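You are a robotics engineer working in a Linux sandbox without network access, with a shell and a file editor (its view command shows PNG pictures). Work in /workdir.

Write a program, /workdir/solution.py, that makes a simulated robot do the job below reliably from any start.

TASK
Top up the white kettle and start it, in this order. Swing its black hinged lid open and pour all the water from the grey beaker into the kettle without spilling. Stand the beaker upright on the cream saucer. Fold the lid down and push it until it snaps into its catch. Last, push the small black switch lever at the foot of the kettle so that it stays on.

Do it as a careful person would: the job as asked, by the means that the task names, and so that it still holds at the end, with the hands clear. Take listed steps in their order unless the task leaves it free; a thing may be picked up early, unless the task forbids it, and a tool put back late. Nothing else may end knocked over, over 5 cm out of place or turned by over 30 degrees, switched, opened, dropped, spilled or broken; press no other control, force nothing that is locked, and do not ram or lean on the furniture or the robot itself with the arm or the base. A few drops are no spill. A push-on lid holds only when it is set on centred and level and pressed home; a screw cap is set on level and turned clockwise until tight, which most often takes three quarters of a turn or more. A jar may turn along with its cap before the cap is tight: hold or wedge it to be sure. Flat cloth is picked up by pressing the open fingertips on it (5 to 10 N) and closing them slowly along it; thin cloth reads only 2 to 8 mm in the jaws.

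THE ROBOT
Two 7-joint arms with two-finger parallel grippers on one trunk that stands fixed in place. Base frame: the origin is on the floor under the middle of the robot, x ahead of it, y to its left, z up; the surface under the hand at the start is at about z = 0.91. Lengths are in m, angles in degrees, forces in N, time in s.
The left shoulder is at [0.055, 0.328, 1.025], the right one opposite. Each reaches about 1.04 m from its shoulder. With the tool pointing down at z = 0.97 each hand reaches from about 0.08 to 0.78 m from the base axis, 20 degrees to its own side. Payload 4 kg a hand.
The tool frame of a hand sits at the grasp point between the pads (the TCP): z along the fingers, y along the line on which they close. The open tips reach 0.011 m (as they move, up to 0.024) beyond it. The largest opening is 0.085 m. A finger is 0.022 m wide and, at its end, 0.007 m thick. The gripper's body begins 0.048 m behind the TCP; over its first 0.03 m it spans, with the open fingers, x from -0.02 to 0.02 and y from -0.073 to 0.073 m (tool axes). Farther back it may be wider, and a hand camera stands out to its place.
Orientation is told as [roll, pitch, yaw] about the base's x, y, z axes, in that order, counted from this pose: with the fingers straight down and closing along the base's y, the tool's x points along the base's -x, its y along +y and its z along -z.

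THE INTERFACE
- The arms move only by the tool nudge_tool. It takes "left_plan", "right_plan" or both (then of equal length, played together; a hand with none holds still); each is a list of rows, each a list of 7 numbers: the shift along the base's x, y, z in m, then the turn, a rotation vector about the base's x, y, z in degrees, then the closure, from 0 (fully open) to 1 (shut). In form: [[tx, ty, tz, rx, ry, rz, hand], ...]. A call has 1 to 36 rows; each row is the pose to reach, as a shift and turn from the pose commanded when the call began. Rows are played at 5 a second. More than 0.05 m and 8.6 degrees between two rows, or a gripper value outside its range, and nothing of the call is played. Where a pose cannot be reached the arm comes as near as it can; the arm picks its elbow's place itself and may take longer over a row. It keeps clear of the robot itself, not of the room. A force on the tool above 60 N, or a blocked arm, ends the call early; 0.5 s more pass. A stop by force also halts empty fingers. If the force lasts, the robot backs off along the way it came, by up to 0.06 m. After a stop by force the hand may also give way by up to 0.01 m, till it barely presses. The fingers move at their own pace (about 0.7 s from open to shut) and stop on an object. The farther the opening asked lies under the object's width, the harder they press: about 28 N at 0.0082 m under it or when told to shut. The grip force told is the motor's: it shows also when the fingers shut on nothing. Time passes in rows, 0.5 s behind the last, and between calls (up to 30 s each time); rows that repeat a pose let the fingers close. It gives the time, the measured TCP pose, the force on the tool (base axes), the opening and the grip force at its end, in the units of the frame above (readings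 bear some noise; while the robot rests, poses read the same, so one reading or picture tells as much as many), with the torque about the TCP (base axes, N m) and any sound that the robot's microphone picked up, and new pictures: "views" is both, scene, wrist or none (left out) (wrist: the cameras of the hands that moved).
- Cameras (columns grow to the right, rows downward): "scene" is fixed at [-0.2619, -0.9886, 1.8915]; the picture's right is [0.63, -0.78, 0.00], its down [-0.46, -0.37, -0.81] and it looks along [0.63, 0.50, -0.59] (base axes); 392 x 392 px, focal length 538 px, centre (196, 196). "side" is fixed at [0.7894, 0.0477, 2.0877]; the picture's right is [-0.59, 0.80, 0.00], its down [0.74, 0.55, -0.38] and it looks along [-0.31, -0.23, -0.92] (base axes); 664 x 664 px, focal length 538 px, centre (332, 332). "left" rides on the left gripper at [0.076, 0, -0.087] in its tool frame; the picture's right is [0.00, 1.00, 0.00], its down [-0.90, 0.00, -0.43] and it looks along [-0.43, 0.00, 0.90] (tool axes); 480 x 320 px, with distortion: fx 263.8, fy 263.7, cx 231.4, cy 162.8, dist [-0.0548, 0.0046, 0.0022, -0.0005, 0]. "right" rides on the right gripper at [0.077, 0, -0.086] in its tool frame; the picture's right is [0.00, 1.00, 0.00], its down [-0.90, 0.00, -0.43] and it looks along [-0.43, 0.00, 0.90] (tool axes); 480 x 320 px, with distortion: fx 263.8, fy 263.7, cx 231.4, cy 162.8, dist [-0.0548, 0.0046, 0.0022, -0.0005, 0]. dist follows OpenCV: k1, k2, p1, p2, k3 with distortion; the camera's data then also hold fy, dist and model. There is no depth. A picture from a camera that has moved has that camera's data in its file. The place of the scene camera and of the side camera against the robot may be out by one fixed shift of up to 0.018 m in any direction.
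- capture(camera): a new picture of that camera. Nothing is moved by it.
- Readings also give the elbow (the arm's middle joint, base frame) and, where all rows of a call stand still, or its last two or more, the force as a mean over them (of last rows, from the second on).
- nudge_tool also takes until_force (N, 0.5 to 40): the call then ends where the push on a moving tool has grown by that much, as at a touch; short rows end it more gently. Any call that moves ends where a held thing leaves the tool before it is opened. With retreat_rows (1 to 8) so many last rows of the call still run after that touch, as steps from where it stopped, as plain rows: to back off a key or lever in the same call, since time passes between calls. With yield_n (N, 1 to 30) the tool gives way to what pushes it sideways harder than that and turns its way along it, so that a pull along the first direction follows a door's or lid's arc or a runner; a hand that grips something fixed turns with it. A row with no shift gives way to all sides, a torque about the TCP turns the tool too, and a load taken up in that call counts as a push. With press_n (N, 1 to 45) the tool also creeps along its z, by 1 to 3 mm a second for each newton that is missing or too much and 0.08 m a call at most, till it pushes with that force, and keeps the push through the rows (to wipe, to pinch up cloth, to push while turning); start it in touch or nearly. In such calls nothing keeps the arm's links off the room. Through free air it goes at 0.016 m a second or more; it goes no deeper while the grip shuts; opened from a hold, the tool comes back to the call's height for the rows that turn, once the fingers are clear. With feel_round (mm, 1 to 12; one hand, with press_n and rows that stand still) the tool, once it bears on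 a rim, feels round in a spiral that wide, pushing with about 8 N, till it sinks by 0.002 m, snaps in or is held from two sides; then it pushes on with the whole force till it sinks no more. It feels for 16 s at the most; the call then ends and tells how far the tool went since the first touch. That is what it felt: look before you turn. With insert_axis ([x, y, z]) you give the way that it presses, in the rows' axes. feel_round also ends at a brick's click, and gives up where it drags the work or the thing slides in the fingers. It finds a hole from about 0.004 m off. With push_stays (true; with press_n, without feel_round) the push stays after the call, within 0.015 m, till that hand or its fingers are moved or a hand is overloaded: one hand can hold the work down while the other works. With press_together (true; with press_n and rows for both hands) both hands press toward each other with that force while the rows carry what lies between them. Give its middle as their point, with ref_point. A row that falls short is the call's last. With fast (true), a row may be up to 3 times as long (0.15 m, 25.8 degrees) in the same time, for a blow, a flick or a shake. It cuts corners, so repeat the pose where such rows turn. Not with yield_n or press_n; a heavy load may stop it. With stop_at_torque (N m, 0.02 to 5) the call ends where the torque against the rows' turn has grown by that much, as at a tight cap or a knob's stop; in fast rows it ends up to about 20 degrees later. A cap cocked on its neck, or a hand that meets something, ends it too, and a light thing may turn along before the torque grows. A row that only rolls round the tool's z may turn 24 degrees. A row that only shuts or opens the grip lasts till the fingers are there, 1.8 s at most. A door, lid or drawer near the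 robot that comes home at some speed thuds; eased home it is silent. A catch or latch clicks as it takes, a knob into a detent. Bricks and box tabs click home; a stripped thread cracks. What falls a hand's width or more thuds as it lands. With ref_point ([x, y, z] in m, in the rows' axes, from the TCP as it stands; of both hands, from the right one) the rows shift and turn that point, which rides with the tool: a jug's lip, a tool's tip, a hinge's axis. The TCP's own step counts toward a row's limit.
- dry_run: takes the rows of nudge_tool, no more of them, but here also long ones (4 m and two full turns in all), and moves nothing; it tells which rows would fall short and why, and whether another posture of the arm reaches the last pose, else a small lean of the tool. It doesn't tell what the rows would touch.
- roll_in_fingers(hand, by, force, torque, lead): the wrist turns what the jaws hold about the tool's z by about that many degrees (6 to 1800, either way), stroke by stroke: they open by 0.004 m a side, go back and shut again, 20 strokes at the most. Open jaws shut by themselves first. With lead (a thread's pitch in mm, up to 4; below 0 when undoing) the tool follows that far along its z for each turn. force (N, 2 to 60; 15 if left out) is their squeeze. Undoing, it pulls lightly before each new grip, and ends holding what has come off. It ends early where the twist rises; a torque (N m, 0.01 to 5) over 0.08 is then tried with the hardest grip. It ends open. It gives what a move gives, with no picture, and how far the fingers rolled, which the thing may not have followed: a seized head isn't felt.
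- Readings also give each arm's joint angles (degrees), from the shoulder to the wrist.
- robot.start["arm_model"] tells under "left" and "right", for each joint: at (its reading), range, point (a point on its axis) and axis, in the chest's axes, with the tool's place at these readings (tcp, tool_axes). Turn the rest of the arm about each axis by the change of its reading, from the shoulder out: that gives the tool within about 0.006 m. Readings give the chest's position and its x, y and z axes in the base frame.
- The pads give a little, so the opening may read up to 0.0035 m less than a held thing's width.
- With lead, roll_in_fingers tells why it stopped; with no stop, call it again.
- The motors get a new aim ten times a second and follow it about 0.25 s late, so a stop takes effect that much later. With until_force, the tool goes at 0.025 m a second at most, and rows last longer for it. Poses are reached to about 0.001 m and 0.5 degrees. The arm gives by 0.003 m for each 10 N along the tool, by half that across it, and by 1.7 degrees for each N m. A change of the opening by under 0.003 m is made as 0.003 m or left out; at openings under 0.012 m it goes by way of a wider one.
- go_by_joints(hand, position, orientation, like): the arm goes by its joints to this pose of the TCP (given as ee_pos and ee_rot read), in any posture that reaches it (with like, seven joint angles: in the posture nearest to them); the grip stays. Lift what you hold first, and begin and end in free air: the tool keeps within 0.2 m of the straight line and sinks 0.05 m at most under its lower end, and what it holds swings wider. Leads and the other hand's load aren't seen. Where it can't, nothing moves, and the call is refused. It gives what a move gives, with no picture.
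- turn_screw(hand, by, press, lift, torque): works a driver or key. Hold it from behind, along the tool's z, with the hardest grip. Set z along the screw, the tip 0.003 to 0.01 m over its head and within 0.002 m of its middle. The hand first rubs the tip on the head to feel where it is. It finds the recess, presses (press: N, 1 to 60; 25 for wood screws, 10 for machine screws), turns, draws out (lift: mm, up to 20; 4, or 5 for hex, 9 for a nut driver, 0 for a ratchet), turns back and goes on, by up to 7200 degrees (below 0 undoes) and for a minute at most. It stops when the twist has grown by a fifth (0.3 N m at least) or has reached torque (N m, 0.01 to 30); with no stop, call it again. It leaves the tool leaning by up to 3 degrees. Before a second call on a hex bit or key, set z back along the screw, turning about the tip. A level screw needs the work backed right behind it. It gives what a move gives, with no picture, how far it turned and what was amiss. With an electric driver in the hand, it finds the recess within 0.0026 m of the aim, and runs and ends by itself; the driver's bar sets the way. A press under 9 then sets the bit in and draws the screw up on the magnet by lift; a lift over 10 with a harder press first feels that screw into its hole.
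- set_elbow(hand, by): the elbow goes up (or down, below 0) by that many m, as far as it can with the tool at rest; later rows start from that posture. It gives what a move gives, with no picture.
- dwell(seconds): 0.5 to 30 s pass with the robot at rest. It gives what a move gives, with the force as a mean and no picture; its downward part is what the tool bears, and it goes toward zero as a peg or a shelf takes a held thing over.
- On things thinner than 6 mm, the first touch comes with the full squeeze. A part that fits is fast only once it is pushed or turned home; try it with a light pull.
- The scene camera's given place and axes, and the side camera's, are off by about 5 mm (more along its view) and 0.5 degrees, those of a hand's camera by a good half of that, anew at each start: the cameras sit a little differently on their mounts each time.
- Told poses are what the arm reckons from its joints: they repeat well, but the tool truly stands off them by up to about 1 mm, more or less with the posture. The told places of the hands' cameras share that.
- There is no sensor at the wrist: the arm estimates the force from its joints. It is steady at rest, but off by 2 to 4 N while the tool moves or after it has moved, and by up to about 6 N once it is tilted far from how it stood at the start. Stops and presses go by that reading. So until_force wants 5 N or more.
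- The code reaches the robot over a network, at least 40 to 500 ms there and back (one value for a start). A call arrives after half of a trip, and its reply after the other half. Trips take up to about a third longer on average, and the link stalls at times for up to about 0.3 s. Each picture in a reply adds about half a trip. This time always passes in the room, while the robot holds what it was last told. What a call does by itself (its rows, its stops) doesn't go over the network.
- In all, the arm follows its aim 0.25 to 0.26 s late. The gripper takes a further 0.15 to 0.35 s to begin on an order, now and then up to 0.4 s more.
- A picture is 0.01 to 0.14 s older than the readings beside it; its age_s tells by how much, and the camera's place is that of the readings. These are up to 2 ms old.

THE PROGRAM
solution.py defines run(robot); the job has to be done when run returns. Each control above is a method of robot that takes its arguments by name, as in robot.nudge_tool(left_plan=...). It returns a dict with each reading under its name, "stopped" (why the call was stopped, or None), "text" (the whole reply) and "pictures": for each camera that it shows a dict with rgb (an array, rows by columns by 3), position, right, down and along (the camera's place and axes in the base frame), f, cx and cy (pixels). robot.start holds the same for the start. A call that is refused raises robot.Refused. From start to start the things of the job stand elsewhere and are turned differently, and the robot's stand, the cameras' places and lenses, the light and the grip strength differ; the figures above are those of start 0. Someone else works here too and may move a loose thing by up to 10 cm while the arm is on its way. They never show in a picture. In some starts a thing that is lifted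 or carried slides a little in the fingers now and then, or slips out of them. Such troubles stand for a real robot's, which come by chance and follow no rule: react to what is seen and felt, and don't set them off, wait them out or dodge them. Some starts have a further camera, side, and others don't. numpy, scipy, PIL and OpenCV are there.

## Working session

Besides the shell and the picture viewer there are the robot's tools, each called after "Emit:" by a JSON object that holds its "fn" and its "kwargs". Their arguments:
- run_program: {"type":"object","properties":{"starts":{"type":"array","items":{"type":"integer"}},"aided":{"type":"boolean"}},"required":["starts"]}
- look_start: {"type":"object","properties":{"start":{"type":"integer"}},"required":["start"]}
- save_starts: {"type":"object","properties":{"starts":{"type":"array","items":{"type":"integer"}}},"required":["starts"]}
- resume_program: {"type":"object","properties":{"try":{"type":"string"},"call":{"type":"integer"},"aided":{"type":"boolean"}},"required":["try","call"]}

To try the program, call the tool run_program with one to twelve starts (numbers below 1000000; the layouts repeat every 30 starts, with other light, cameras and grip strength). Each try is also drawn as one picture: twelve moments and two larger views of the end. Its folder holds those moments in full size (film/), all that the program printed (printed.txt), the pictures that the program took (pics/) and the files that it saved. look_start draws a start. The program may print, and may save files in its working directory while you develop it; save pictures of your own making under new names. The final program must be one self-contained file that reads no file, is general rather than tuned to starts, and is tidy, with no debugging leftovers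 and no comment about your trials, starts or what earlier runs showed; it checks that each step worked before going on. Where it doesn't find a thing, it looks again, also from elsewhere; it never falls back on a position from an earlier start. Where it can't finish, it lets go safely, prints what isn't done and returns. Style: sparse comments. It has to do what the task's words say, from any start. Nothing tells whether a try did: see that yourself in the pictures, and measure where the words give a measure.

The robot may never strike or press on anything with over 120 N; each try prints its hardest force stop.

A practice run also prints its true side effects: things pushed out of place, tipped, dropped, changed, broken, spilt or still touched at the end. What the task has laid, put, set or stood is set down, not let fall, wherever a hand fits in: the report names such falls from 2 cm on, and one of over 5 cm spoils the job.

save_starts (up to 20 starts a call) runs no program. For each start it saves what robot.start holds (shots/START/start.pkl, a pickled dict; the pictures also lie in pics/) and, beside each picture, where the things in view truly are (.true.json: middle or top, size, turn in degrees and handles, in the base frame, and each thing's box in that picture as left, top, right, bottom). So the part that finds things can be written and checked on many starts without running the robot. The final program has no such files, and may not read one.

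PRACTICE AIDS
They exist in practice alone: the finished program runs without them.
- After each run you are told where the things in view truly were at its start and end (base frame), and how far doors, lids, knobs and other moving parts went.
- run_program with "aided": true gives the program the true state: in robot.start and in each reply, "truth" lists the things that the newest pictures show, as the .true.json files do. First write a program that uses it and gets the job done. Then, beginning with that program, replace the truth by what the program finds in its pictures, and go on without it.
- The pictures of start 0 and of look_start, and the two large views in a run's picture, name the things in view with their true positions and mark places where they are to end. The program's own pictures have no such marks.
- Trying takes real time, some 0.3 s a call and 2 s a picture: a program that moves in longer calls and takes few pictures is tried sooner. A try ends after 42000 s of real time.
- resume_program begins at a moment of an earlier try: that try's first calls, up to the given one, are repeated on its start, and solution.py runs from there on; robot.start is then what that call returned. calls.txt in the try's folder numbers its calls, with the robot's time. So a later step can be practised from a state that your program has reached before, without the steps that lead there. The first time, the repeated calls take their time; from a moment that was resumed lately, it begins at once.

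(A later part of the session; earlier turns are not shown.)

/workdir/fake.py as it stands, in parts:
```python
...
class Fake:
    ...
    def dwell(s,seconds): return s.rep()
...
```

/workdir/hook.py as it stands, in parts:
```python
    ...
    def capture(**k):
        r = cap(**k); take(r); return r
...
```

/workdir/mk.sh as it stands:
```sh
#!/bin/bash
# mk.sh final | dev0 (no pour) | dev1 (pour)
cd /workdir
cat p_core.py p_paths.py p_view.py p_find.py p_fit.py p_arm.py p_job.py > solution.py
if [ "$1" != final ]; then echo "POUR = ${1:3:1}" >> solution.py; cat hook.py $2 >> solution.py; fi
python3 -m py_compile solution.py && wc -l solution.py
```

View /workdir/v/retry.png

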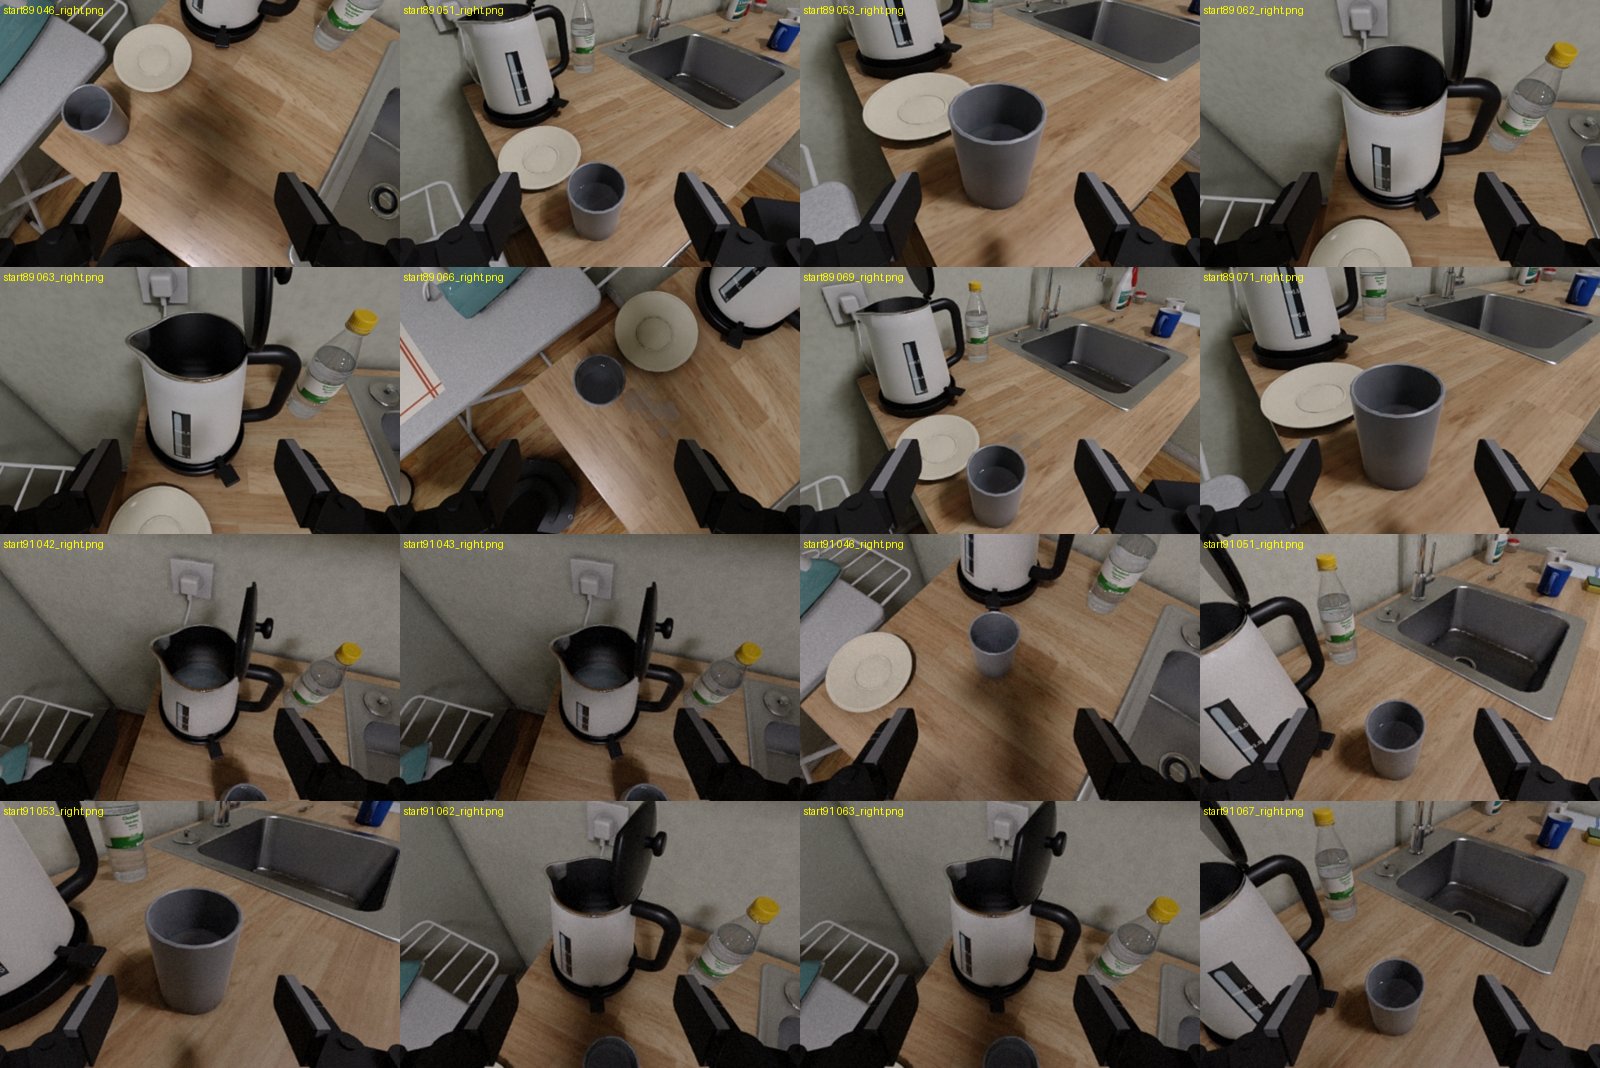

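```bash
cd /workdir && python3 - <<'E'
from PIL import Image, ImageDraw
import glob
ps=['runs/043_start89/pics/046_right.png','runs/043_start89/pics/066_right.png','runs/043_start89/pics/069_right.png']
ps+=[p for p in sorted(glob.glob('runs/043_start89/pics/*_right.png')) if int(p.split('/')[-1][:3])in(94,104)][:2]
ps+=[sorted(glob.glob('runs/043_start89/pics/*_right.png'))[-1]]
W,H=640,427
im=Image.new('RGB',(3*W,2*H))
for i,p in enumerate(ps):
    t=Image.open(p).convert('RGB').resize((W,H),Image.LANCZOS); ImageDraw.Draw(t).text((4,4),p.split('/')[-1],fill='yellow'); im.paste(t,((i%3)*W,(i//3)*H))
im.save('v/wet.png')
E
cat > solution.py <<'E'
def run(robot):
    print([l for l in robot.start["text"].split("\n") if not l.startswith(("left_", "chest"))], robot.start.get("stopped"))
    r = robot.capture(camera="right")
    for t in r.get("truth", []):
        if t["name"] == "ceramic beaker" and t["centre"][2] < 1.3:
            print(t)
E
```

```text
(no output)
```

View /workdir/v/wet.png

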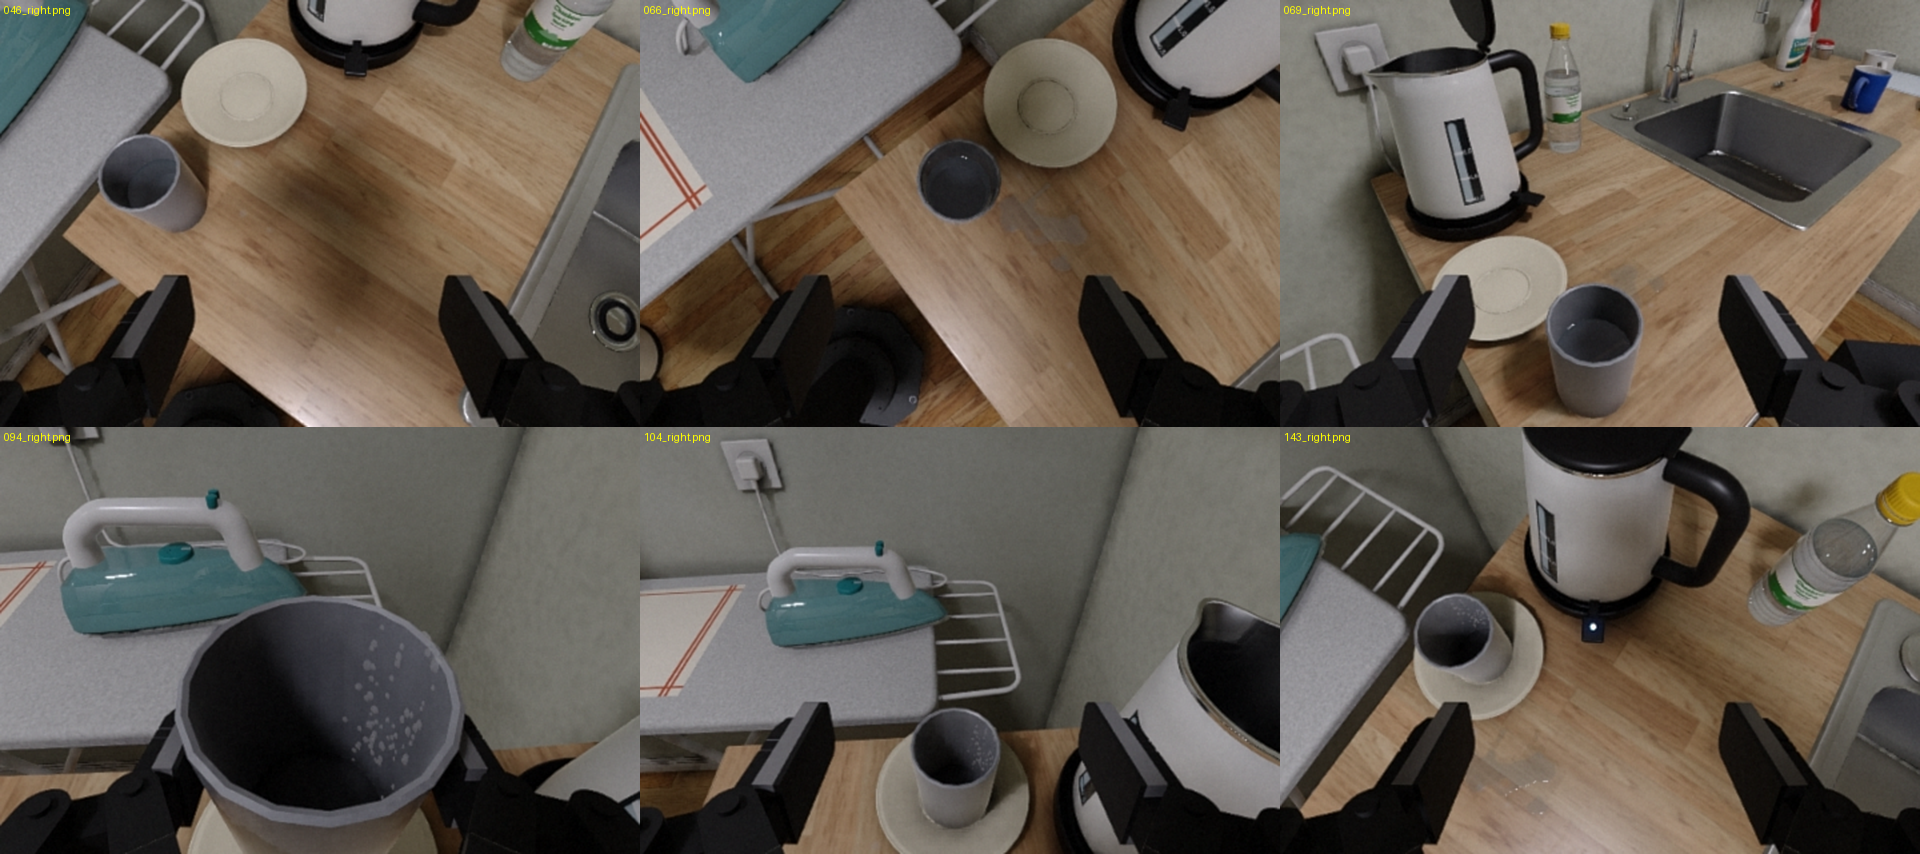

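Emit:
{"fn": "resume_program", "kwargs": {"try": "043_start89", "call": 42, "aided": true}}

```text
start 89: the program ran to its end; ended at 139 s after 1 calls; force stops 0; side effects: something was spilt; picture: runs/044_start89/film.png
truly, at the start (base frame, m): kettle lid middle [0.76, -0.527, 1.125], turned to -0.0 degrees (shut 0.0, open 82.0); ceramic beaker middle [0.541, -0.268, 0.958], turned 40.0 degrees; kettle middle [0.74, -0.547, 1.024], turned -135.0 degrees; saucer middle [0.66, -0.363, 0.92], turned 54.0 degrees; kettle switch middle [0.655, -0.496, 0.948], turned to 0.0 degrees (shut 0.0, open 14.0); handkerchief middle [0.314, 0.431, 0.88], its own corners [[0.32, 0.295, 0.88], [0.447, 0.433, 0.88], [0.31, 0.561, 0.881], [0.183, 0.424, 0.881]], 100% lying open; linen napkin middle [0.513, 0.23, 0.88], its own corners [[0.513, 0.032, 0.88], [0.711, 0.23, 0.88], [0.513, 0.428, 0.88], [0.315, 0.23, 0.88]], 100% lying open; ironing board middle [0.527, 0.216, 0.439], turned 135.0 degrees; top drawer middle [0.554, -0.459, 0.78], slid to 0.0 (shut 0.0, open 0.475); iron plug middle [0.805, 0.239, 1.08], turned -45.0 degrees
truly, at the end (base frame, m): kettle lid middle [0.725, -0.564, 1.182], turned to 81.9 degrees (shut 0.0, open 82.0); ceramic beaker middle [0.545, -0.273, 0.958], turned 42.0 degrees; kettle middle [0.74, -0.548, 1.024], turned -135.0 degrees; saucer middle [0.66, -0.363, 0.92], turned 54.0 degrees; kettle switch middle [0.655, -0.496, 0.948], turned to 0.0 degrees (shut 0.0, open 14.0); handkerchief middle [0.314, 0.431, 0.88], its own corners [[0.32, 0.295, 0.88], [0.447, 0.433, 0.88], [0.31, 0.561, 0.881], [0.183, 0.424, 0.881]], 100% lying open; linen napkin middle [0.513, 0.23, 0.88], its own corners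 [[0.513, 0.032, 0.88], [0.711, 0.23, 0.88], [0.513, 0.428, 0.88], [0.315, 0.23, 0.88]], 100% lying open; iron heat dial middle [0.785, -0.042, 0.958], turned to 0.0 degrees (shut 0.0, open 270.0); top drawer middle [0.554, -0.459, 0.78], slid to 0.0 (shut 0.0, open 0.475); iron middle [0.795, -0.053, 0.955], turned 135.0 degrees; kettle base middle [0.762, -0.525, 0.921], turned -135.0 degrees; ironing board middle [0.527, 0.216, 0.439], turned 135.0 degrees; iron plug middle [0.805, 0.239, 1.08], turned -45.0 degrees
truly, parts that move: kettle lid turns from 0 (shut) to 82 (open) degrees: -0 at the start, -0 to 82 on the way, 81.9 at the end; kettle switch turns from 0 (shut) to 14 (open) degrees: 0 at the start, 0 to 0 on the way, 0 at the end; top drawer slides from 0 (shut) to 475 (open) mm: 0 at the start, 0 to 0 on the way, 0 at the end; iron heat dial turns from 0 (shut) to 270 (open) degrees: 0 at the start, 0 to 0 on the way, 0 at the end; second drawer slides from 0 (shut) to 475 (open) mm: 0 at the start, 0 to 0 on the way, 0 at the end
['clock: 138.3', 'right_ee_pos: [0.5401, -0.265, 1.0735]', 'right_ee_rot: [-0.4, 70.8, 98.5]', 'right_contact_force: [1.2, -1.3, 5.8]', 'right_ft_torque: [1.16, 0.11, -0.39]', 'right_grip_width: 0.0477', 'right_finger_force: 2.3', 'right_joint angles: [-111.0, -62.8, -104.3, 75.3, 11.5, 78.6, -92.1]', 'right_elbow: [0.182, 0.027, 1.2108]', "right joints allow a turn about the tool's z of: [130.0, -300.0]", 'stopped in row 10 (right hand): the held thing left the tool; the commanded pose is now the measured one'] stopped in row 10 (right hand): the held thing left the tool; the commanded pose is now the measured one
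{'name': 'ceramic beaker', 'centre': [0.545, -0.273, 0.958], 'size': [0.074, 0.072, 0.095], 'yaw': 42.0, 'tilt': 0, 'foot_top_z': [0.91, 1.005]}
```

Emit:
{"fn": "resume_program", "kwargs": {"try": "043_start91", "call": 42, "aided": true}}

```text
start 91: the program ran to its end; ended at 138 s after 1 calls; force stops 0; side effects: none; picture: runs/045_start91/film.png
truly, at the start (base frame, m): kettle lid middle [0.796, -0.492, 1.125], turned to -0.0 degrees (shut 0.0, open 82.0); ceramic beaker middle [0.59, -0.443, 0.958], turned -58.0 degrees; kettle middle [0.775, -0.512, 1.024], turned -135.0 degrees; saucer middle [0.603, -0.227, 0.92], turned 55.0 degrees; kettle switch middle [0.69, -0.46, 0.948], turned to 0.0 degrees (shut 0.0, open 14.0); handkerchief middle [0.349, 0.467, 0.88], its own corners [[0.355, 0.331, 0.88], [0.483, 0.468, 0.88], [0.345, 0.596, 0.881], [0.218, 0.459, 0.881]], 100% lying open; linen napkin middle [0.548, 0.265, 0.88], its own corners [[0.548, 0.067, 0.88], [0.746, 0.265, 0.88], [0.548, 0.463, 0.88], [0.35, 0.265, 0.88]], 100% lying open; ironing board middle [0.562, 0.251, 0.439], turned 135.0 degrees; top drawer middle [0.589, -0.423, 0.78], slid to 0.0 (shut 0.0, open 0.475)
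truly, at the end (base frame, m): kettle lid middle [0.761, -0.526, 1.182], turned to 81.7 degrees (shut 0.0, open 82.0); ceramic beaker middle [0.594, -0.442, 0.958], turned -60.0 degrees; kettle middle [0.776, -0.511, 1.024], turned -136.0 degrees; saucer middle [0.603, -0.227, 0.92], turned 55.0 degrees; kettle switch middle [0.692, -0.458, 0.948], turned to 0.0 degrees (shut 0.0, open 14.0); kettle base middle [0.798, -0.489, 0.921], turned -135.0 degrees; water bottle middle [0.686, -0.686, 1.016], turned -135.0 degrees; lid middle [0.686, -0.686, 1.12], turned -135.0 degrees; top drawer middle [0.589, -0.423, 0.78], slid to 0.0 (shut 0.0, open 0.475); handkerchief middle [0.349, 0.467, 0.88], its own corners [[0.355, 0.331, 0.88], [0.483, 0.468, 0.88], [0.345, 0.596, 0.881], [0.218, 0.459, 0.881]], 100% lying open; linen napkin middle [0.548, 0.265, 0.88], its own corners [[0.548, 0.067, 0.88], [0.746, 0.265, 0.88], [0.548, 0.463, 0.88], [0.35, 0.265, 0.88]], 100% lying open; kettle cord middle [0.929, -0.557, 0.961]; ironing board middle [0.562, 0.251, 0.439], turned 135.0 degrees; kettle plug middle [0.967, -0.571, 1.1], turned -135.0 degrees; second drawer middle [0.589, -0.423, 0.637], slid to 0.0 (shut 0.0, open 0.475); plug middle [0.577, -0.853, 0.926], turned -135.0 degrees
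truly, parts that move: kettle lid turns from 0 (shut) to 82 (open) degrees: -0 at the start, -0 to 81.7 on the way, 81.7 at the end; kettle switch turns from 0 (shut) to 14 (open) degrees: 0 at the start, 0 to 0 on the way, 0 at the end; top drawer slides from 0 (shut) to 475 (open) mm: 0 at the start, 0 to 0 on the way, 0 at the end; second drawer slides from 0 (shut) to 475 (open) mm: 0 at the start, 0 to 0 on the way, 0 at the end; iron heat dial turns from 0 (shut) to 270 (open) degrees: 0 at the start, 0 to 0 on the way, 0 at the end
['clock: 137.1', 'right_ee_pos: [0.59, -0.4403, 1.0536]', 'right_ee_rot: [-0.3, 71.8, 85.5]', 'right_contact_force: [-2.1, -0.4, -0.6]', 'right_ft_torque: [-0.13, 0.14, -0.02]', 'right_grip_width: 0.0151', 'right_finger_force: 2.6', 'right_joint angles: [-132.1, -76.8, -86.1, 71.5, -10.3, 73.2, -75.8]', 'right_elbow: [0.3269, -0.0168, 1.114]', "right joints allow a turn about the tool's z of: [130.0, -300.0]", 'stopped in row 8 (right hand): the held thing left the tool; the commanded pose is now the measured one'] stopped in row 8 (right hand): the held thing left the tool; the commanded pose is now the measured one
{'name': 'ceramic beaker', 'centre': [0.594, -0.442, 0.958], 'size': [0.074, 0.072, 0.095], 'yaw': -60.0, 'tilt': 0, 'foot_top_z': [0.91, 1.005]}
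```

```bash
cd /workdir && ./mk.sh final && cmp solution.py runs/043_start89/solution.py && echo restored
```

```text
1498 solution.py
restored
```

```bash
cd /workdir && cat > solution.py <<'E'
def run(robot):
    print([l for l in robot.start["text"].split("\n") if l.startswith(("clock", "right_ee", "right_grip", "right_finger", "right_contact", "stopped"))])
    robot.dwell(seconds=3)
E
```

```text
(no output)
```

Emit:
{"fn": "resume_program", "kwargs": {"try": "043_start89", "call": 41}}

```text
start 89: the program ran to its end; ended at 140 s after 1 calls; force stops 0; side effects: pot is still touched; picture: runs/046_start89/film.png
truly, at the start (base frame, m): kettle lid middle [0.76, -0.527, 1.125], turned to -0.0 degrees (shut 0.0, open 82.0); ceramic beaker middle [0.541, -0.268, 0.958], turned 40.0 degrees; kettle middle [0.74, -0.547, 1.024], turned -135.0 degrees; saucer middle [0.66, -0.363, 0.92], turned 54.0 degrees; kettle switch middle [0.655, -0.496, 0.948], turned to 0.0 degrees (shut 0.0, open 14.0); handkerchief middle [0.314, 0.431, 0.88], its own corners [[0.32, 0.295, 0.88], [0.447, 0.433, 0.88], [0.31, 0.561, 0.881], [0.183, 0.424, 0.881]], 100% lying open; linen napkin middle [0.513, 0.23, 0.88], its own corners [[0.513, 0.032, 0.88], [0.711, 0.23, 0.88], [0.513, 0.428, 0.88], [0.315, 0.23, 0.88]], 100% lying open; ironing board middle [0.527, 0.216, 0.439], turned 135.0 degrees; top drawer middle [0.554, -0.459, 0.78], slid to 0.0 (shut 0.0, open 0.475); iron plug middle [0.805, 0.239, 1.08], turned -45.0 degrees
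truly, at the end (base frame, m): kettle lid middle [0.725, -0.564, 1.182], turned to 81.9 degrees (shut 0.0, open 82.0); ceramic beaker middle [0.541, -0.268, 0.958], turned 40.0 degrees; kettle middle [0.74, -0.548, 1.024], turned -135.0 degrees; saucer middle [0.66, -0.363, 0.92], turned 54.0 degrees; kettle switch middle [0.655, -0.496, 0.948], turned to 0.0 degrees (shut 0.0, open 14.0); handkerchief middle [0.314, 0.431, 0.88], its own corners [[0.32, 0.295, 0.88], [0.447, 0.433, 0.88], [0.31, 0.561, 0.881], [0.183, 0.424, 0.881]], 100% lying open; top drawer middle [0.554, -0.459, 0.78], slid to 0.0 (shut 0.0, open 0.475); linen napkin middle [0.513, 0.23, 0.88], its own corners [[0.513, 0.032, 0.88], [0.711, 0.23, 0.88], [0.513, 0.428, 0.88], [0.315, 0.23, 0.88]], 100% lying open; iron heat dial middle [0.785, -0.042, 0.958], turned to 0.0 degrees (shut 0.0, open 270.0); iron middle [0.795, -0.053, 0.955], turned 135.0 degrees; kettle base middle [0.762, -0.525, 0.921], turned -135.0 degrees; ironing board middle [0.527, 0.216, 0.439], turned 135.0 degrees; second drawer middle [0.554, -0.459, 0.637], slid to 0.0 (shut 0.0, open 0.475); iron plug middle [0.805, 0.239, 1.08], turned -45.0 degrees
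truly, parts that move: kettle lid turns from 0 (shut) to 82 (open) degrees: -0 at the start, -0 to 82 on the way, 81.9 at the end; kettle switch turns from 0 (shut) to 14 (open) degrees: 0 at the start, 0 to 0 on the way, 0 at the end; top drawer slides from 0 (shut) to 475 (open) mm: 0 at the start, 0 to 0 on the way, 0 at the end; iron heat dial turns from 0 (shut) to 270 (open) degrees: 0 at the start, 0 to 0 on the way, 0 at the end; second drawer slides from 0 (shut) to 475 (open) mm: 0 at the start, 0 to 0 on the way, 0 at the end
['clock: 135.7', 'right_ee_pos: [0.5399, -0.2653, 0.9753]', 'right_ee_rot: [-0.6, 70.1, 98.8]', 'right_contact_force: [0.3, 0.1, 5.8]', 'right_grip_width: 0.0719', 'right_finger_force: 24.7']
```

Emit:
{"fn": "resume_program", "kwargs": {"try": "043_start89", "call": 49}}

```text
start 89: the program ran to its end; ended at 158 s after 1 calls; force stops 0; side effects: something was spilt; picture: runs/047_start89/film.png
truly, at the start (base frame, m): kettle lid middle [0.76, -0.527, 1.125], turned to -0.0 degrees (shut 0.0, open 82.0); ceramic beaker middle [0.541, -0.268, 0.958], turned 40.0 degrees; kettle middle [0.74, -0.547, 1.024], turned -135.0 degrees; saucer middle [0.66, -0.363, 0.92], turned 54.0 degrees; kettle switch middle [0.655, -0.496, 0.948], turned to 0.0 degrees (shut 0.0, open 14.0); handkerchief middle [0.314, 0.431, 0.88], its own corners [[0.32, 0.295, 0.88], [0.447, 0.433, 0.88], [0.31, 0.561, 0.881], [0.183, 0.424, 0.881]], 100% lying open; linen napkin middle [0.513, 0.23, 0.88], its own corners [[0.513, 0.032, 0.88], [0.711, 0.23, 0.88], [0.513, 0.428, 0.88], [0.315, 0.23, 0.88]], 100% lying open; ironing board middle [0.527, 0.216, 0.439], turned 135.0 degrees; top drawer middle [0.554, -0.459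, 0.78], slid to 0.0 (shut 0.0, open 0.475); iron plug middle [0.805, 0.239, 1.08], turned -45.0 degrees
truly, at the end (base frame, m): kettle lid middle [0.725, -0.564, 1.182], turned to 81.9 degrees (shut 0.0, open 82.0); ceramic beaker middle [0.545, -0.273, 0.958], turned 42.0 degrees; kettle middle [0.74, -0.548, 1.024], turned -135.0 degrees; saucer middle [0.66, -0.363, 0.92], turned 54.0 degrees; kettle switch middle [0.655, -0.496, 0.948], turned to 0.0 degrees (shut 0.0, open 14.0); handkerchief middle [0.314, 0.431, 0.88], its own corners [[0.32, 0.295, 0.88], [0.447, 0.433, 0.88], [0.31, 0.561, 0.881], [0.183, 0.424, 0.881]], 100% lying open; linen napkin middle [0.513, 0.23, 0.88], its own corners [[0.513, 0.032, 0.88], [0.711, 0.23, 0.88], [0.513, 0.428, 0.88], [0.315, 0.23, 0.88]], 100% lying open; ironing board middle [0.527, 0.216, 0.439], turned 135.0 degrees; iron plug middle [0.805, 0.239, 1.08], turned -45.0 degrees
truly, parts that move: kettle lid turns from 0 (shut) to 82 (open) degrees: -0 at the start, -0 to 81.9 on the way, 81.9 at the end; kettle switch turns from 0 (shut) to 14 (open) degrees: 0 at the start, 0 to 0 on the way, 0 at the end; top drawer slides from 0 (shut) to 475 (open) mm: 0 at the start, 0 to 0 on the way, 0 at the end; iron heat dial turns from 0 (shut) to 270 (open) degrees: 0 at the start, 0 to 0 on the way, 0 at the end
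[]
```

Emit:
{"fn": "resume_program", "kwargs": {"try": "043_start91", "call": 41}}

```text
start 91: the program ran to its end; ended at 139 s after 1 calls; force stops 0; side effects: pot is still touched; picture: runs/048_start91/film.png
truly, at the start (base frame, m): kettle lid middle [0.796, -0.492, 1.125], turned to -0.0 degrees (shut 0.0, open 82.0); ceramic beaker middle [0.59, -0.443, 0.958], turned -58.0 degrees; kettle middle [0.775, -0.512, 1.024], turned -135.0 degrees; saucer middle [0.603, -0.227, 0.92], turned 55.0 degrees; kettle switch middle [0.69, -0.46, 0.948], turned to 0.0 degrees (shut 0.0, open 14.0); handkerchief middle [0.349, 0.467, 0.88], its own corners [[0.355, 0.331, 0.88], [0.483, 0.468, 0.88], [0.345, 0.596, 0.881], [0.218, 0.459, 0.881]], 100% lying open; linen napkin middle [0.548, 0.265, 0.88], its own corners [[0.548, 0.067, 0.88], [0.746, 0.265, 0.88], [0.548, 0.463, 0.88], [0.35, 0.265, 0.88]], 100% lying open; ironing board middle [0.562, 0.251, 0.439], turned 135.0 degrees; top drawer middle [0.589, -0.423, 0.78], slid to 0.0 (shut 0.0, open 0.475)
truly, at the end (base frame, m): kettle lid middle [0.761, -0.526, 1.182], turned to 81.7 degrees (shut 0.0, open 82.0); ceramic beaker middle [0.59, -0.443, 0.958], turned -58.0 degrees; kettle middle [0.776, -0.511, 1.024], turned -136.0 degrees; saucer middle [0.603, -0.227, 0.92], turned 55.0 degrees; kettle switch middle [0.692, -0.458, 0.948], turned to 0.0 degrees (shut 0.0, open 14.0); top drawer middle [0.589, -0.423, 0.78], slid to 0.0 (shut 0.0, open 0.475); kettle base middle [0.798, -0.489, 0.921], turned -135.0 degrees; water bottle middle [0.686, -0.686, 1.016], turned -135.0 degrees; handkerchief middle [0.349, 0.467, 0.88], its own corners [[0.355, 0.331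, 0.88], [0.483, 0.468, 0.88], [0.345, 0.596, 0.881], [0.218, 0.459, 0.881]], 100% lying open; lid middle [0.686, -0.686, 1.12], turned -135.0 degrees; linen napkin middle [0.548, 0.265, 0.88], its own corners [[0.548, 0.067, 0.88], [0.746, 0.265, 0.88], [0.548, 0.463, 0.88], [0.35, 0.265, 0.88]], 100% lying open; second drawer middle [0.589, -0.423, 0.637], slid to 0.0 (shut 0.0, open 0.475); kettle cord middle [0.929, -0.557, 0.961]; ironing board middle [0.562, 0.251, 0.439], turned 135.0 degrees; kettle plug middle [0.967, -0.571, 1.1], turned -135.0 degrees; plug middle [0.577, -0.853, 0.926], turned -135.0 degrees
truly, parts that move: kettle lid turns from 0 (shut) to 82 (open) degrees: -0 at the start, -0 to 81.7 on the way, 81.7 at the end; kettle switch turns from 0 (shut) to 14 (open) degrees: 0 at the start, 0 to 0 on the way, 0 at the end; top drawer slides from 0 (shut) to 475 (open) mm: 0 at the start, 0 to 0 on the way, 0 at the end; second drawer slides from 0 (shut) to 475 (open) mm: 0 at the start, 0 to 0 on the way, 0 at the end; iron heat dial turns from 0 (shut) to 270 (open) degrees: 0 at the start, 0 to 0 on the way, 0 at the end
['clock: 135.0', 'right_ee_pos: [0.5903, -0.4402, 0.9739]', 'right_ee_rot: [-0.1, 72.1, 85.7]', 'right_contact_force: [-0.3, -0.4, -0.6]', 'right_grip_width: 0.0725', 'right_finger_force: 24.7']
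```

```bash
cd /workdir && ./mk.sh final && cmp solution.py runs/043_start89/solution.py && echo restored; for d in runs/036_* runs/043_*; do echo -n "$(basename $d):$(wc -l < $d/calls.txt) "; done; echo; ls runs | cut -c1-3 | sort | uniq -c | tail -22 | tr '\n' ' '
```

```text
1498 solution.py
restored
036_start167:98 036_start170:125 036_start74:98 036_start75:98 036_start76:106 036_start78:98 036_start79:99 036_start81:104 036_start82:99 036_start83:100 036_start84:101 036_start85:97 043_start104:102 043_start197:99 043_start200:99 043_start80:98 043_start86:101 043_start87:99 043_start88:99 043_start89:114 043_start90:100 043_start91:118 043_start92:99 043_start94:100 
      6 027       3 028      12 029       1 030       1 031       1 032       1 033       1 034       8 035      12 036       2 037       1 038       1 039       1 040       1 041       6 042      12 043       1 044       1 045       1 046       1 047       1 048 
```

```bash
cd /workdir && for d in runs/043_*; do echo -n "$(basename $d): dwell at $(grep dwell $d/calls.txt | cut -d' ' -f1 | tr '\n' ' ') | "; done; echo; grep -h "^.*## grip" runs/0*/out.txt 2>/dev/null | sed 's/.*grip //' | sort | uniq -c; grep -l "## grip" runs/0*/out.txt | wc -l
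python3 - <<'E'
from PIL import Image, ImageDraw
import glob
runs=sorted(glob.glob('runs/043_*'))
W,H=400,267
a=Image.new('RGB',(4*W,3*H)); b=Image.new('RGB',(4*W,3*H))
for i,r in enumerate(runs):
    calls=[l.split() for l in open(r+'/calls.txt')]
    ps=[p for p in sorted(glob.glob(r+'/pics/*.png')) if not p.split('/')[-1].startswith('000')]
    caps=[j for j,c in enumerate(calls) if c[3]=='capture']
    assert len(caps)==len(ps),(r,len(caps),len(ps))
    dw=max(j for j,c in enumerate(calls) if c[3]=='dwell')
    k=next(n for n,j in enumerate(caps) if j>dw)
    for im,p in ((a,ps[k]),(b,ps[-1])):
        t=Image.open(p).convert('RGB').resize((W,H),Image.LANCZOS); ImageDraw.Draw(t).text((4,4),r[9:]+' '+p.split('/')[-1],fill='yellow'); im.paste(t,((i%4)*W,(i//4)*H))
a.save('v/after_pour.png'); b.save('v/ends.png')
E
cat > solution.py <<'E'
def run(robot):
    robot.dwell(seconds=1)
E
```

```text
043_start104: dwell at 53  | 043_start197: dwell at 50  | 043_start200: dwell at 51  | 043_start80: dwell at 50  | 043_start86: dwell at 52  | 043_start87: dwell at 51  | 043_start88: dwell at 50  | 043_start89: dwell at 65  | 043_start90: dwell at 51  | 043_start91: dwell at 63  | 043_start92: dwell at 50  | 043_start94: dwell at 51  | 
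      1 22.6
      1 29.9
2
```

View /workdir/v/after_pour.png

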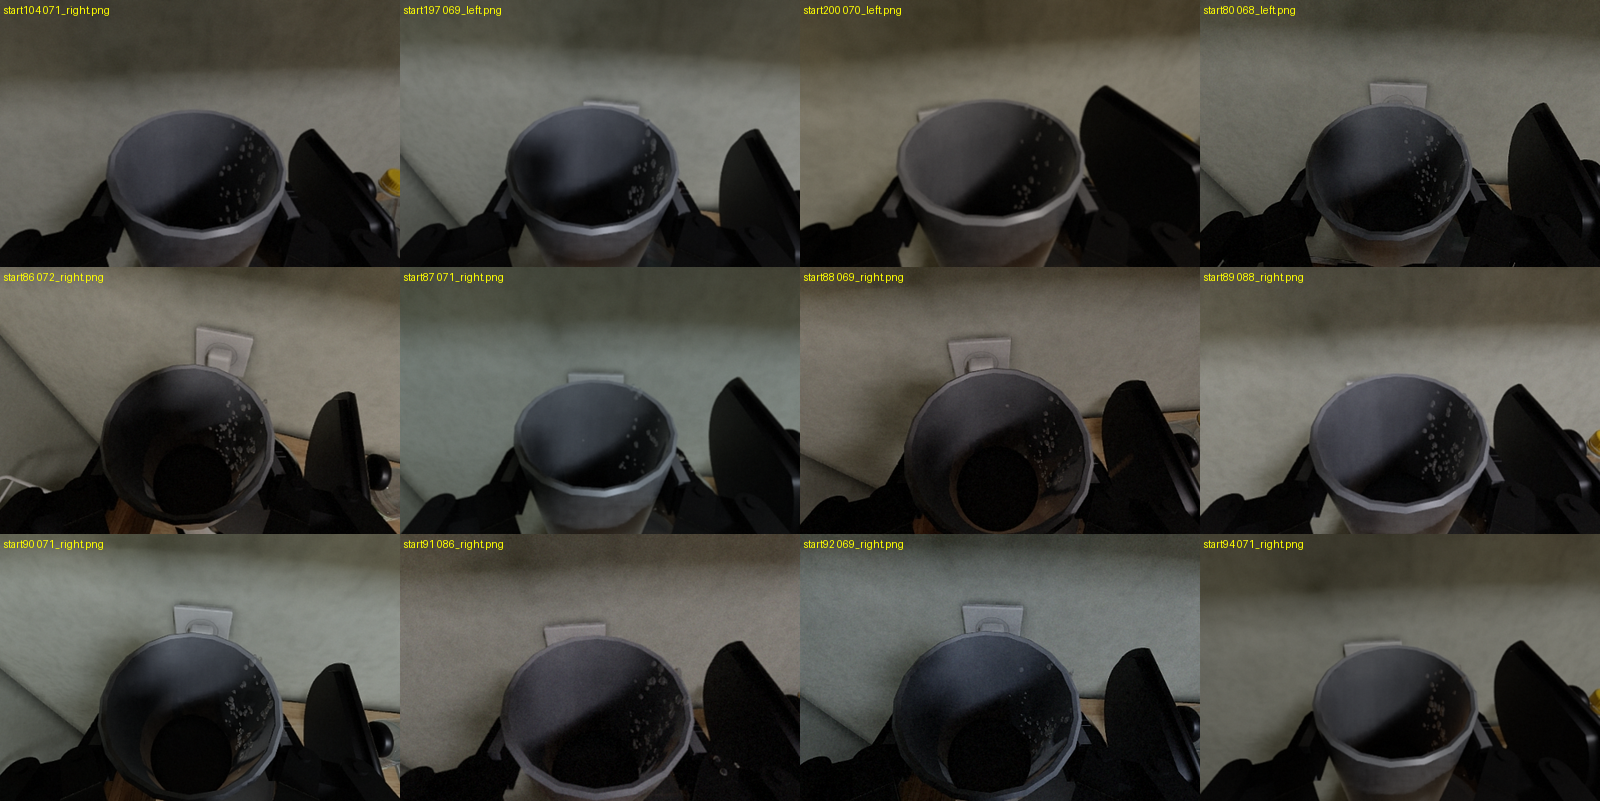

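View /workdir/v/ends.png

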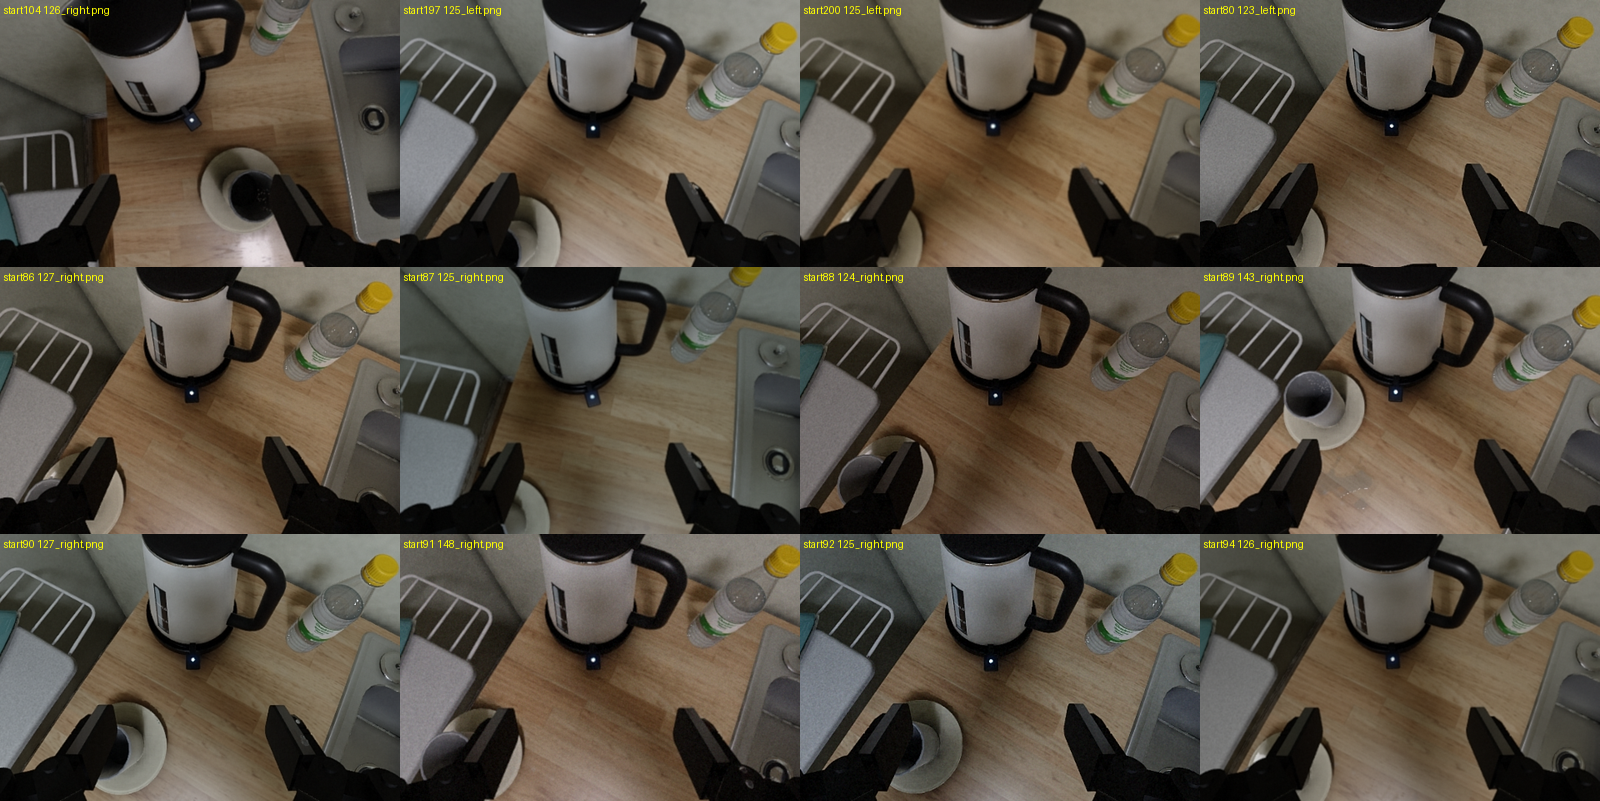

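Emit:
{"fn": "resume_program", "kwargs": {"try": "043_start200", "call": 53}}

```text
start 200: the program ran to its end; ended at 152 s after 1 calls; force stops 0; side effects: pot is still touched; picture: runs/049_start200/film.png
truly, at the start (base frame, m): kettle lid middle [0.96, 0.265, 1.125], turned to -0.0 degrees (shut 0.0, open 82.0); ceramic beaker middle [0.85, 0.018, 0.958], turned 41.0 degrees; kettle middle [0.96, 0.237, 1.024], turned -90.0 degrees; saucer middle [0.604, 0.282, 0.92], turned -62.0 degrees; kettle switch middle [0.863, 0.213, 0.948], turned to 0.0 degrees (shut 0.0, open 14.0); linen napkin middle [0.25, 0.625, 0.88], its own corners [[0.39, 0.485, 0.88], [0.39, 0.765, 0.88], [0.11, 0.765, 0.88], [0.11, 0.485, 0.88]], 100% lying open; iron heat dial middle [0.635, 0.625, 0.958], turned to 0.0 degrees (shut 0.0, open 270.0); ironing board middle [0.27, 0.625, 0.439], turned 180.0 degrees
truly, at the end (base frame, m): kettle lid middle [0.961, 0.216, 1.182], turned to 81.9 degrees (shut 0.0, open 82.0); ceramic beaker middle [0.947, 0.323, 1.191], turned 45.0 degrees; kettle middle [0.96, 0.237, 1.024], turned -89.0 degrees; saucer middle [0.604, 0.282, 0.92], turned -62.0 degrees; kettle switch middle [0.864, 0.211, 0.948], turned to 0.0 degrees (shut 0.0, open 14.0); kettle plug middle [1.138, 0.33, 1.1], turned -90.0 degrees; tea box middle [0.975, 0.385, 1.473], turned -89.0 degrees; tea box middle [0.974, 0.244, 1.473], turned -90.0 degrees; kettle cord middle [1.101, 0.313, 0.961]; kettle base middle [0.96, 0.268, 0.921], turned -90.0 degrees; lid middle [1.02, 0.05, 1.12], turned -90.0 degrees; ceramic beaker middle [1.063, 0.408, 1.486], turned -91.0 degrees; tea box middle [0.974, 0.526, 1.473], turned -88.0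 degrees; tea box middle [0.974, 0.102, 1.473], turned -93.0 degrees; water bottle middle [1.02, 0.05, 1.016], turned -90.0 degrees
truly, parts that move: kettle lid turns from 0 (shut) to 82 (open) degrees: -0 at the start, -0 to 81.9 on the way, 81.9 at the end; kettle switch turns from 0 (shut) to 14 (open) degrees: 0 at the start, 0 to 0 on the way, 0 at the end; iron heat dial turns from 0 (shut) to 270 (open) degrees: 0 at the start, 0 to 0 on the way, 0 at the end; top drawer slides from 0 (shut) to 475 (open) mm: 0 at the start, 0 to 0 on the way, 0 at the end; second drawer slides from 0 (shut) to 475 (open) mm: 0 at the start, 0 to 0 on the way, 0 at the end
```

Emit:
{"fn": "resume_program", "kwargs": {"try": "043_start90", "call": 53}}

```text
start 90: the program ran to its end; ended at 170 s after 1 calls; force stops 0; side effects: pot is still touched; picture: runs/050_start90/film.png
truly, at the start (base frame, m): kettle lid middle [0.796, -0.492, 1.125], turned to -0.0 degrees (shut 0.0, open 82.0); ceramic beaker middle [0.395, -0.364, 0.958], turned -43.0 degrees; kettle middle [0.775, -0.512, 1.024], turned -135.0 degrees; saucer middle [0.581, -0.307, 0.92], turned -72.0 degrees; kettle switch middle [0.69, -0.46, 0.948], turned to 0.0 degrees (shut 0.0, open 14.0); handkerchief middle [0.349, 0.467, 0.88], its own corners [[0.355, 0.331, 0.88], [0.483, 0.468, 0.88], [0.345, 0.596, 0.881], [0.218, 0.459, 0.881]], 100% lying open; linen napkin middle [0.548, 0.265, 0.88], its own corners [[0.548, 0.067, 0.88], [0.746, 0.265, 0.88], [0.548, 0.463, 0.88], [0.35, 0.265, 0.88]], 100% lying open; ironing board middle [0.562, 0.251, 0.439], turned 135.0 degrees; top drawer middle [0.589, -0.423, 0.78], slid to 0.0 (shut 0.0, open 0.475)
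truly, at the end (base frame, m): kettle lid middle [0.76, -0.527, 1.182], turned to 81.8 degrees (shut 0.0, open 82.0); ceramic beaker middle [0.822, -0.44, 1.219], turned -147.0 degrees; kettle middle [0.775, -0.511, 1.024], turned -135.0 degrees; saucer middle [0.581, -0.307, 0.92], turned -72.0 degrees; kettle switch middle [0.69, -0.46, 0.948], turned to 0.0 degrees (shut 0.0, open 14.0); kettle plug middle [0.967, -0.571, 1.1], turned -135.0 degrees; tea box middle [0.89, -0.417, 1.473], turned -134.0 degrees; tea box middle [0.791, -0.516, 1.473], turned -135.0 degrees; handkerchief middle [0.349, 0.467, 0.88], its own corners [[0.355, 0.331, 0.88], [0.483, 0.468, 0.88], [0.345, 0.596, 0.881], [0.218, 0.459, 0.881]], 100% lying open; lid middle [0.686, -0.686, 1.12], turned -135.0 degrees; linen napkin middle [0.548, 0.265, 0.88], its own corners [[0.548, 0.067, 0.88], [0.746, 0.265, 0.88], [0.548, 0.463, 0.88], [0.35, 0.265, 0.88]], 100% lying open; kettle cord middle [0.929, -0.557, 0.961]; kettle base middle [0.798, -0.489, 0.921], turned -135.0 degrees; tea box middle [0.691, -0.617, 1.473], turned -138.0 degrees; water bottle middle [0.686, -0.686, 1.016], turned -135.0 degrees; ironing board middle [0.562, 0.251, 0.439], turned 135.0 degrees
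truly, parts that move: kettle lid turns from 0 (shut) to 82 (open) degrees: -0 at the start, -0 to 81.8 on the way, 81.8 at the end; kettle switch turns from 0 (shut) to 14 (open) degrees: 0 at the start, 0 to 0 on the way, 0 at the end; top drawer slides from 0 (shut) to 475 (open) mm: 0 at the start, 0 to 0 on the way, 0 at the end; second drawer slides from 0 (shut) to 475 (open) mm: 0 at the start, 0 to 0 on the way, 0 at the end
```

Emit:
{"fn": "resume_program", "kwargs": {"try": "043_start91", "call": 65}}

```text
start 91: the program ran to its end; ended at 208 s after 1 calls; force stops 0; side effects: pot is still touched; picture: runs/051_start91/film.png
truly, at the start (base frame, m): kettle lid middle [0.796, -0.492, 1.125], turned to -0.0 degrees (shut 0.0, open 82.0); ceramic beaker middle [0.59, -0.443, 0.958], turned -58.0 degrees; kettle middle [0.775, -0.512, 1.024], turned -135.0 degrees; saucer middle [0.603, -0.227, 0.92], turned 55.0 degrees; kettle switch middle [0.69, -0.46, 0.948], turned to 0.0 degrees (shut 0.0, open 14.0); handkerchief middle [0.349, 0.467, 0.88], its own corners [[0.355, 0.331, 0.88], [0.483, 0.468, 0.88], [0.345, 0.596, 0.881], [0.218, 0.459, 0.881]], 100% lying open; linen napkin middle [0.548, 0.265, 0.88], its own corners [[0.548, 0.067, 0.88], [0.746, 0.265, 0.88], [0.548, 0.463, 0.88], [0.35, 0.265, 0.88]], 100% lying open; ironing board middle [0.562, 0.251, 0.439], turned 135.0 degrees; top drawer middle [0.589, -0.423, 0.78], slid to 0.0 (shut 0.0, open 0.475)
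truly, at the end (base frame, m): kettle lid middle [0.761, -0.526, 1.182], turned to 81.7 degrees (shut 0.0, open 82.0); ceramic beaker middle [0.829, -0.447, 1.201], turned -15.0 degrees; kettle middle [0.776, -0.511, 1.024], turned -136.0 degrees; saucer middle [0.603, -0.227, 0.92], turned 55.0 degrees; kettle switch middle [0.692, -0.458, 0.948], turned to 0.0 degrees (shut 0.0, open 14.0); kettle plug middle [0.967, -0.571, 1.1], turned -135.0 degrees; tea box middle [0.89, -0.417, 1.473], turned -134.0 degrees; tea box middle [0.791, -0.516, 1.473], turned -135.0 degrees; handkerchief middle [0.349, 0.467, 0.88], its own corners [[0.355, 0.331, 0.88], [0.483, 0.468, 0.88], [0.345, 0.596, 0.881], [0.218, 0.459, 0.881]], 100% lying open; lid middle [0.686, -0.686, 1.12], turned -135.0 degrees; ceramic beaker middle [0.97, -0.463, 1.486], turned -136.0 degrees; kettle cord middle [0.929, -0.557, 0.961]; kettle base middle [0.798, -0.489, 0.921], turned -135.0 degrees; linen napkin middle [0.548, 0.265, 0.88], its own corners [[0.548, 0.067, 0.88], [0.746, 0.265, 0.88], [0.548, 0.463, 0.88], [0.35, 0.265, 0.88]], 100% lying open; tea box middle [0.691, -0.617, 1.473], turned -138.0 degrees; water bottle middle [0.686, -0.686, 1.016], turned -135.0 degrees
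truly, parts that move: kettle lid turns from 0 (shut) to 82 (open) degrees: -0 at the start, -0 to 81.7 on the way, 81.7 at the end; kettle switch turns from 0 (shut) to 14 (open) degrees: 0 at the start, 0 to 0 on the way, 0 at the end; top drawer slides from 0 (shut) to 475 (open) mm: 0 at the start, 0 to 0 on the way, 0 at the end; second drawer slides from 0 (shut) to 475 (open) mm: 0 at the start, 0 to 0 on the way, 0 at the end; iron heat dial turns from 0 (shut) to 270 (open) degrees: 0 at the start, 0 to 0 on the way, 0 at the end
```

```bash
cd /workdir && ./mk.sh final && cmp solution.py runs/043_start89/solution.py && echo restored
```

```text
1498 solution.py
restored
```

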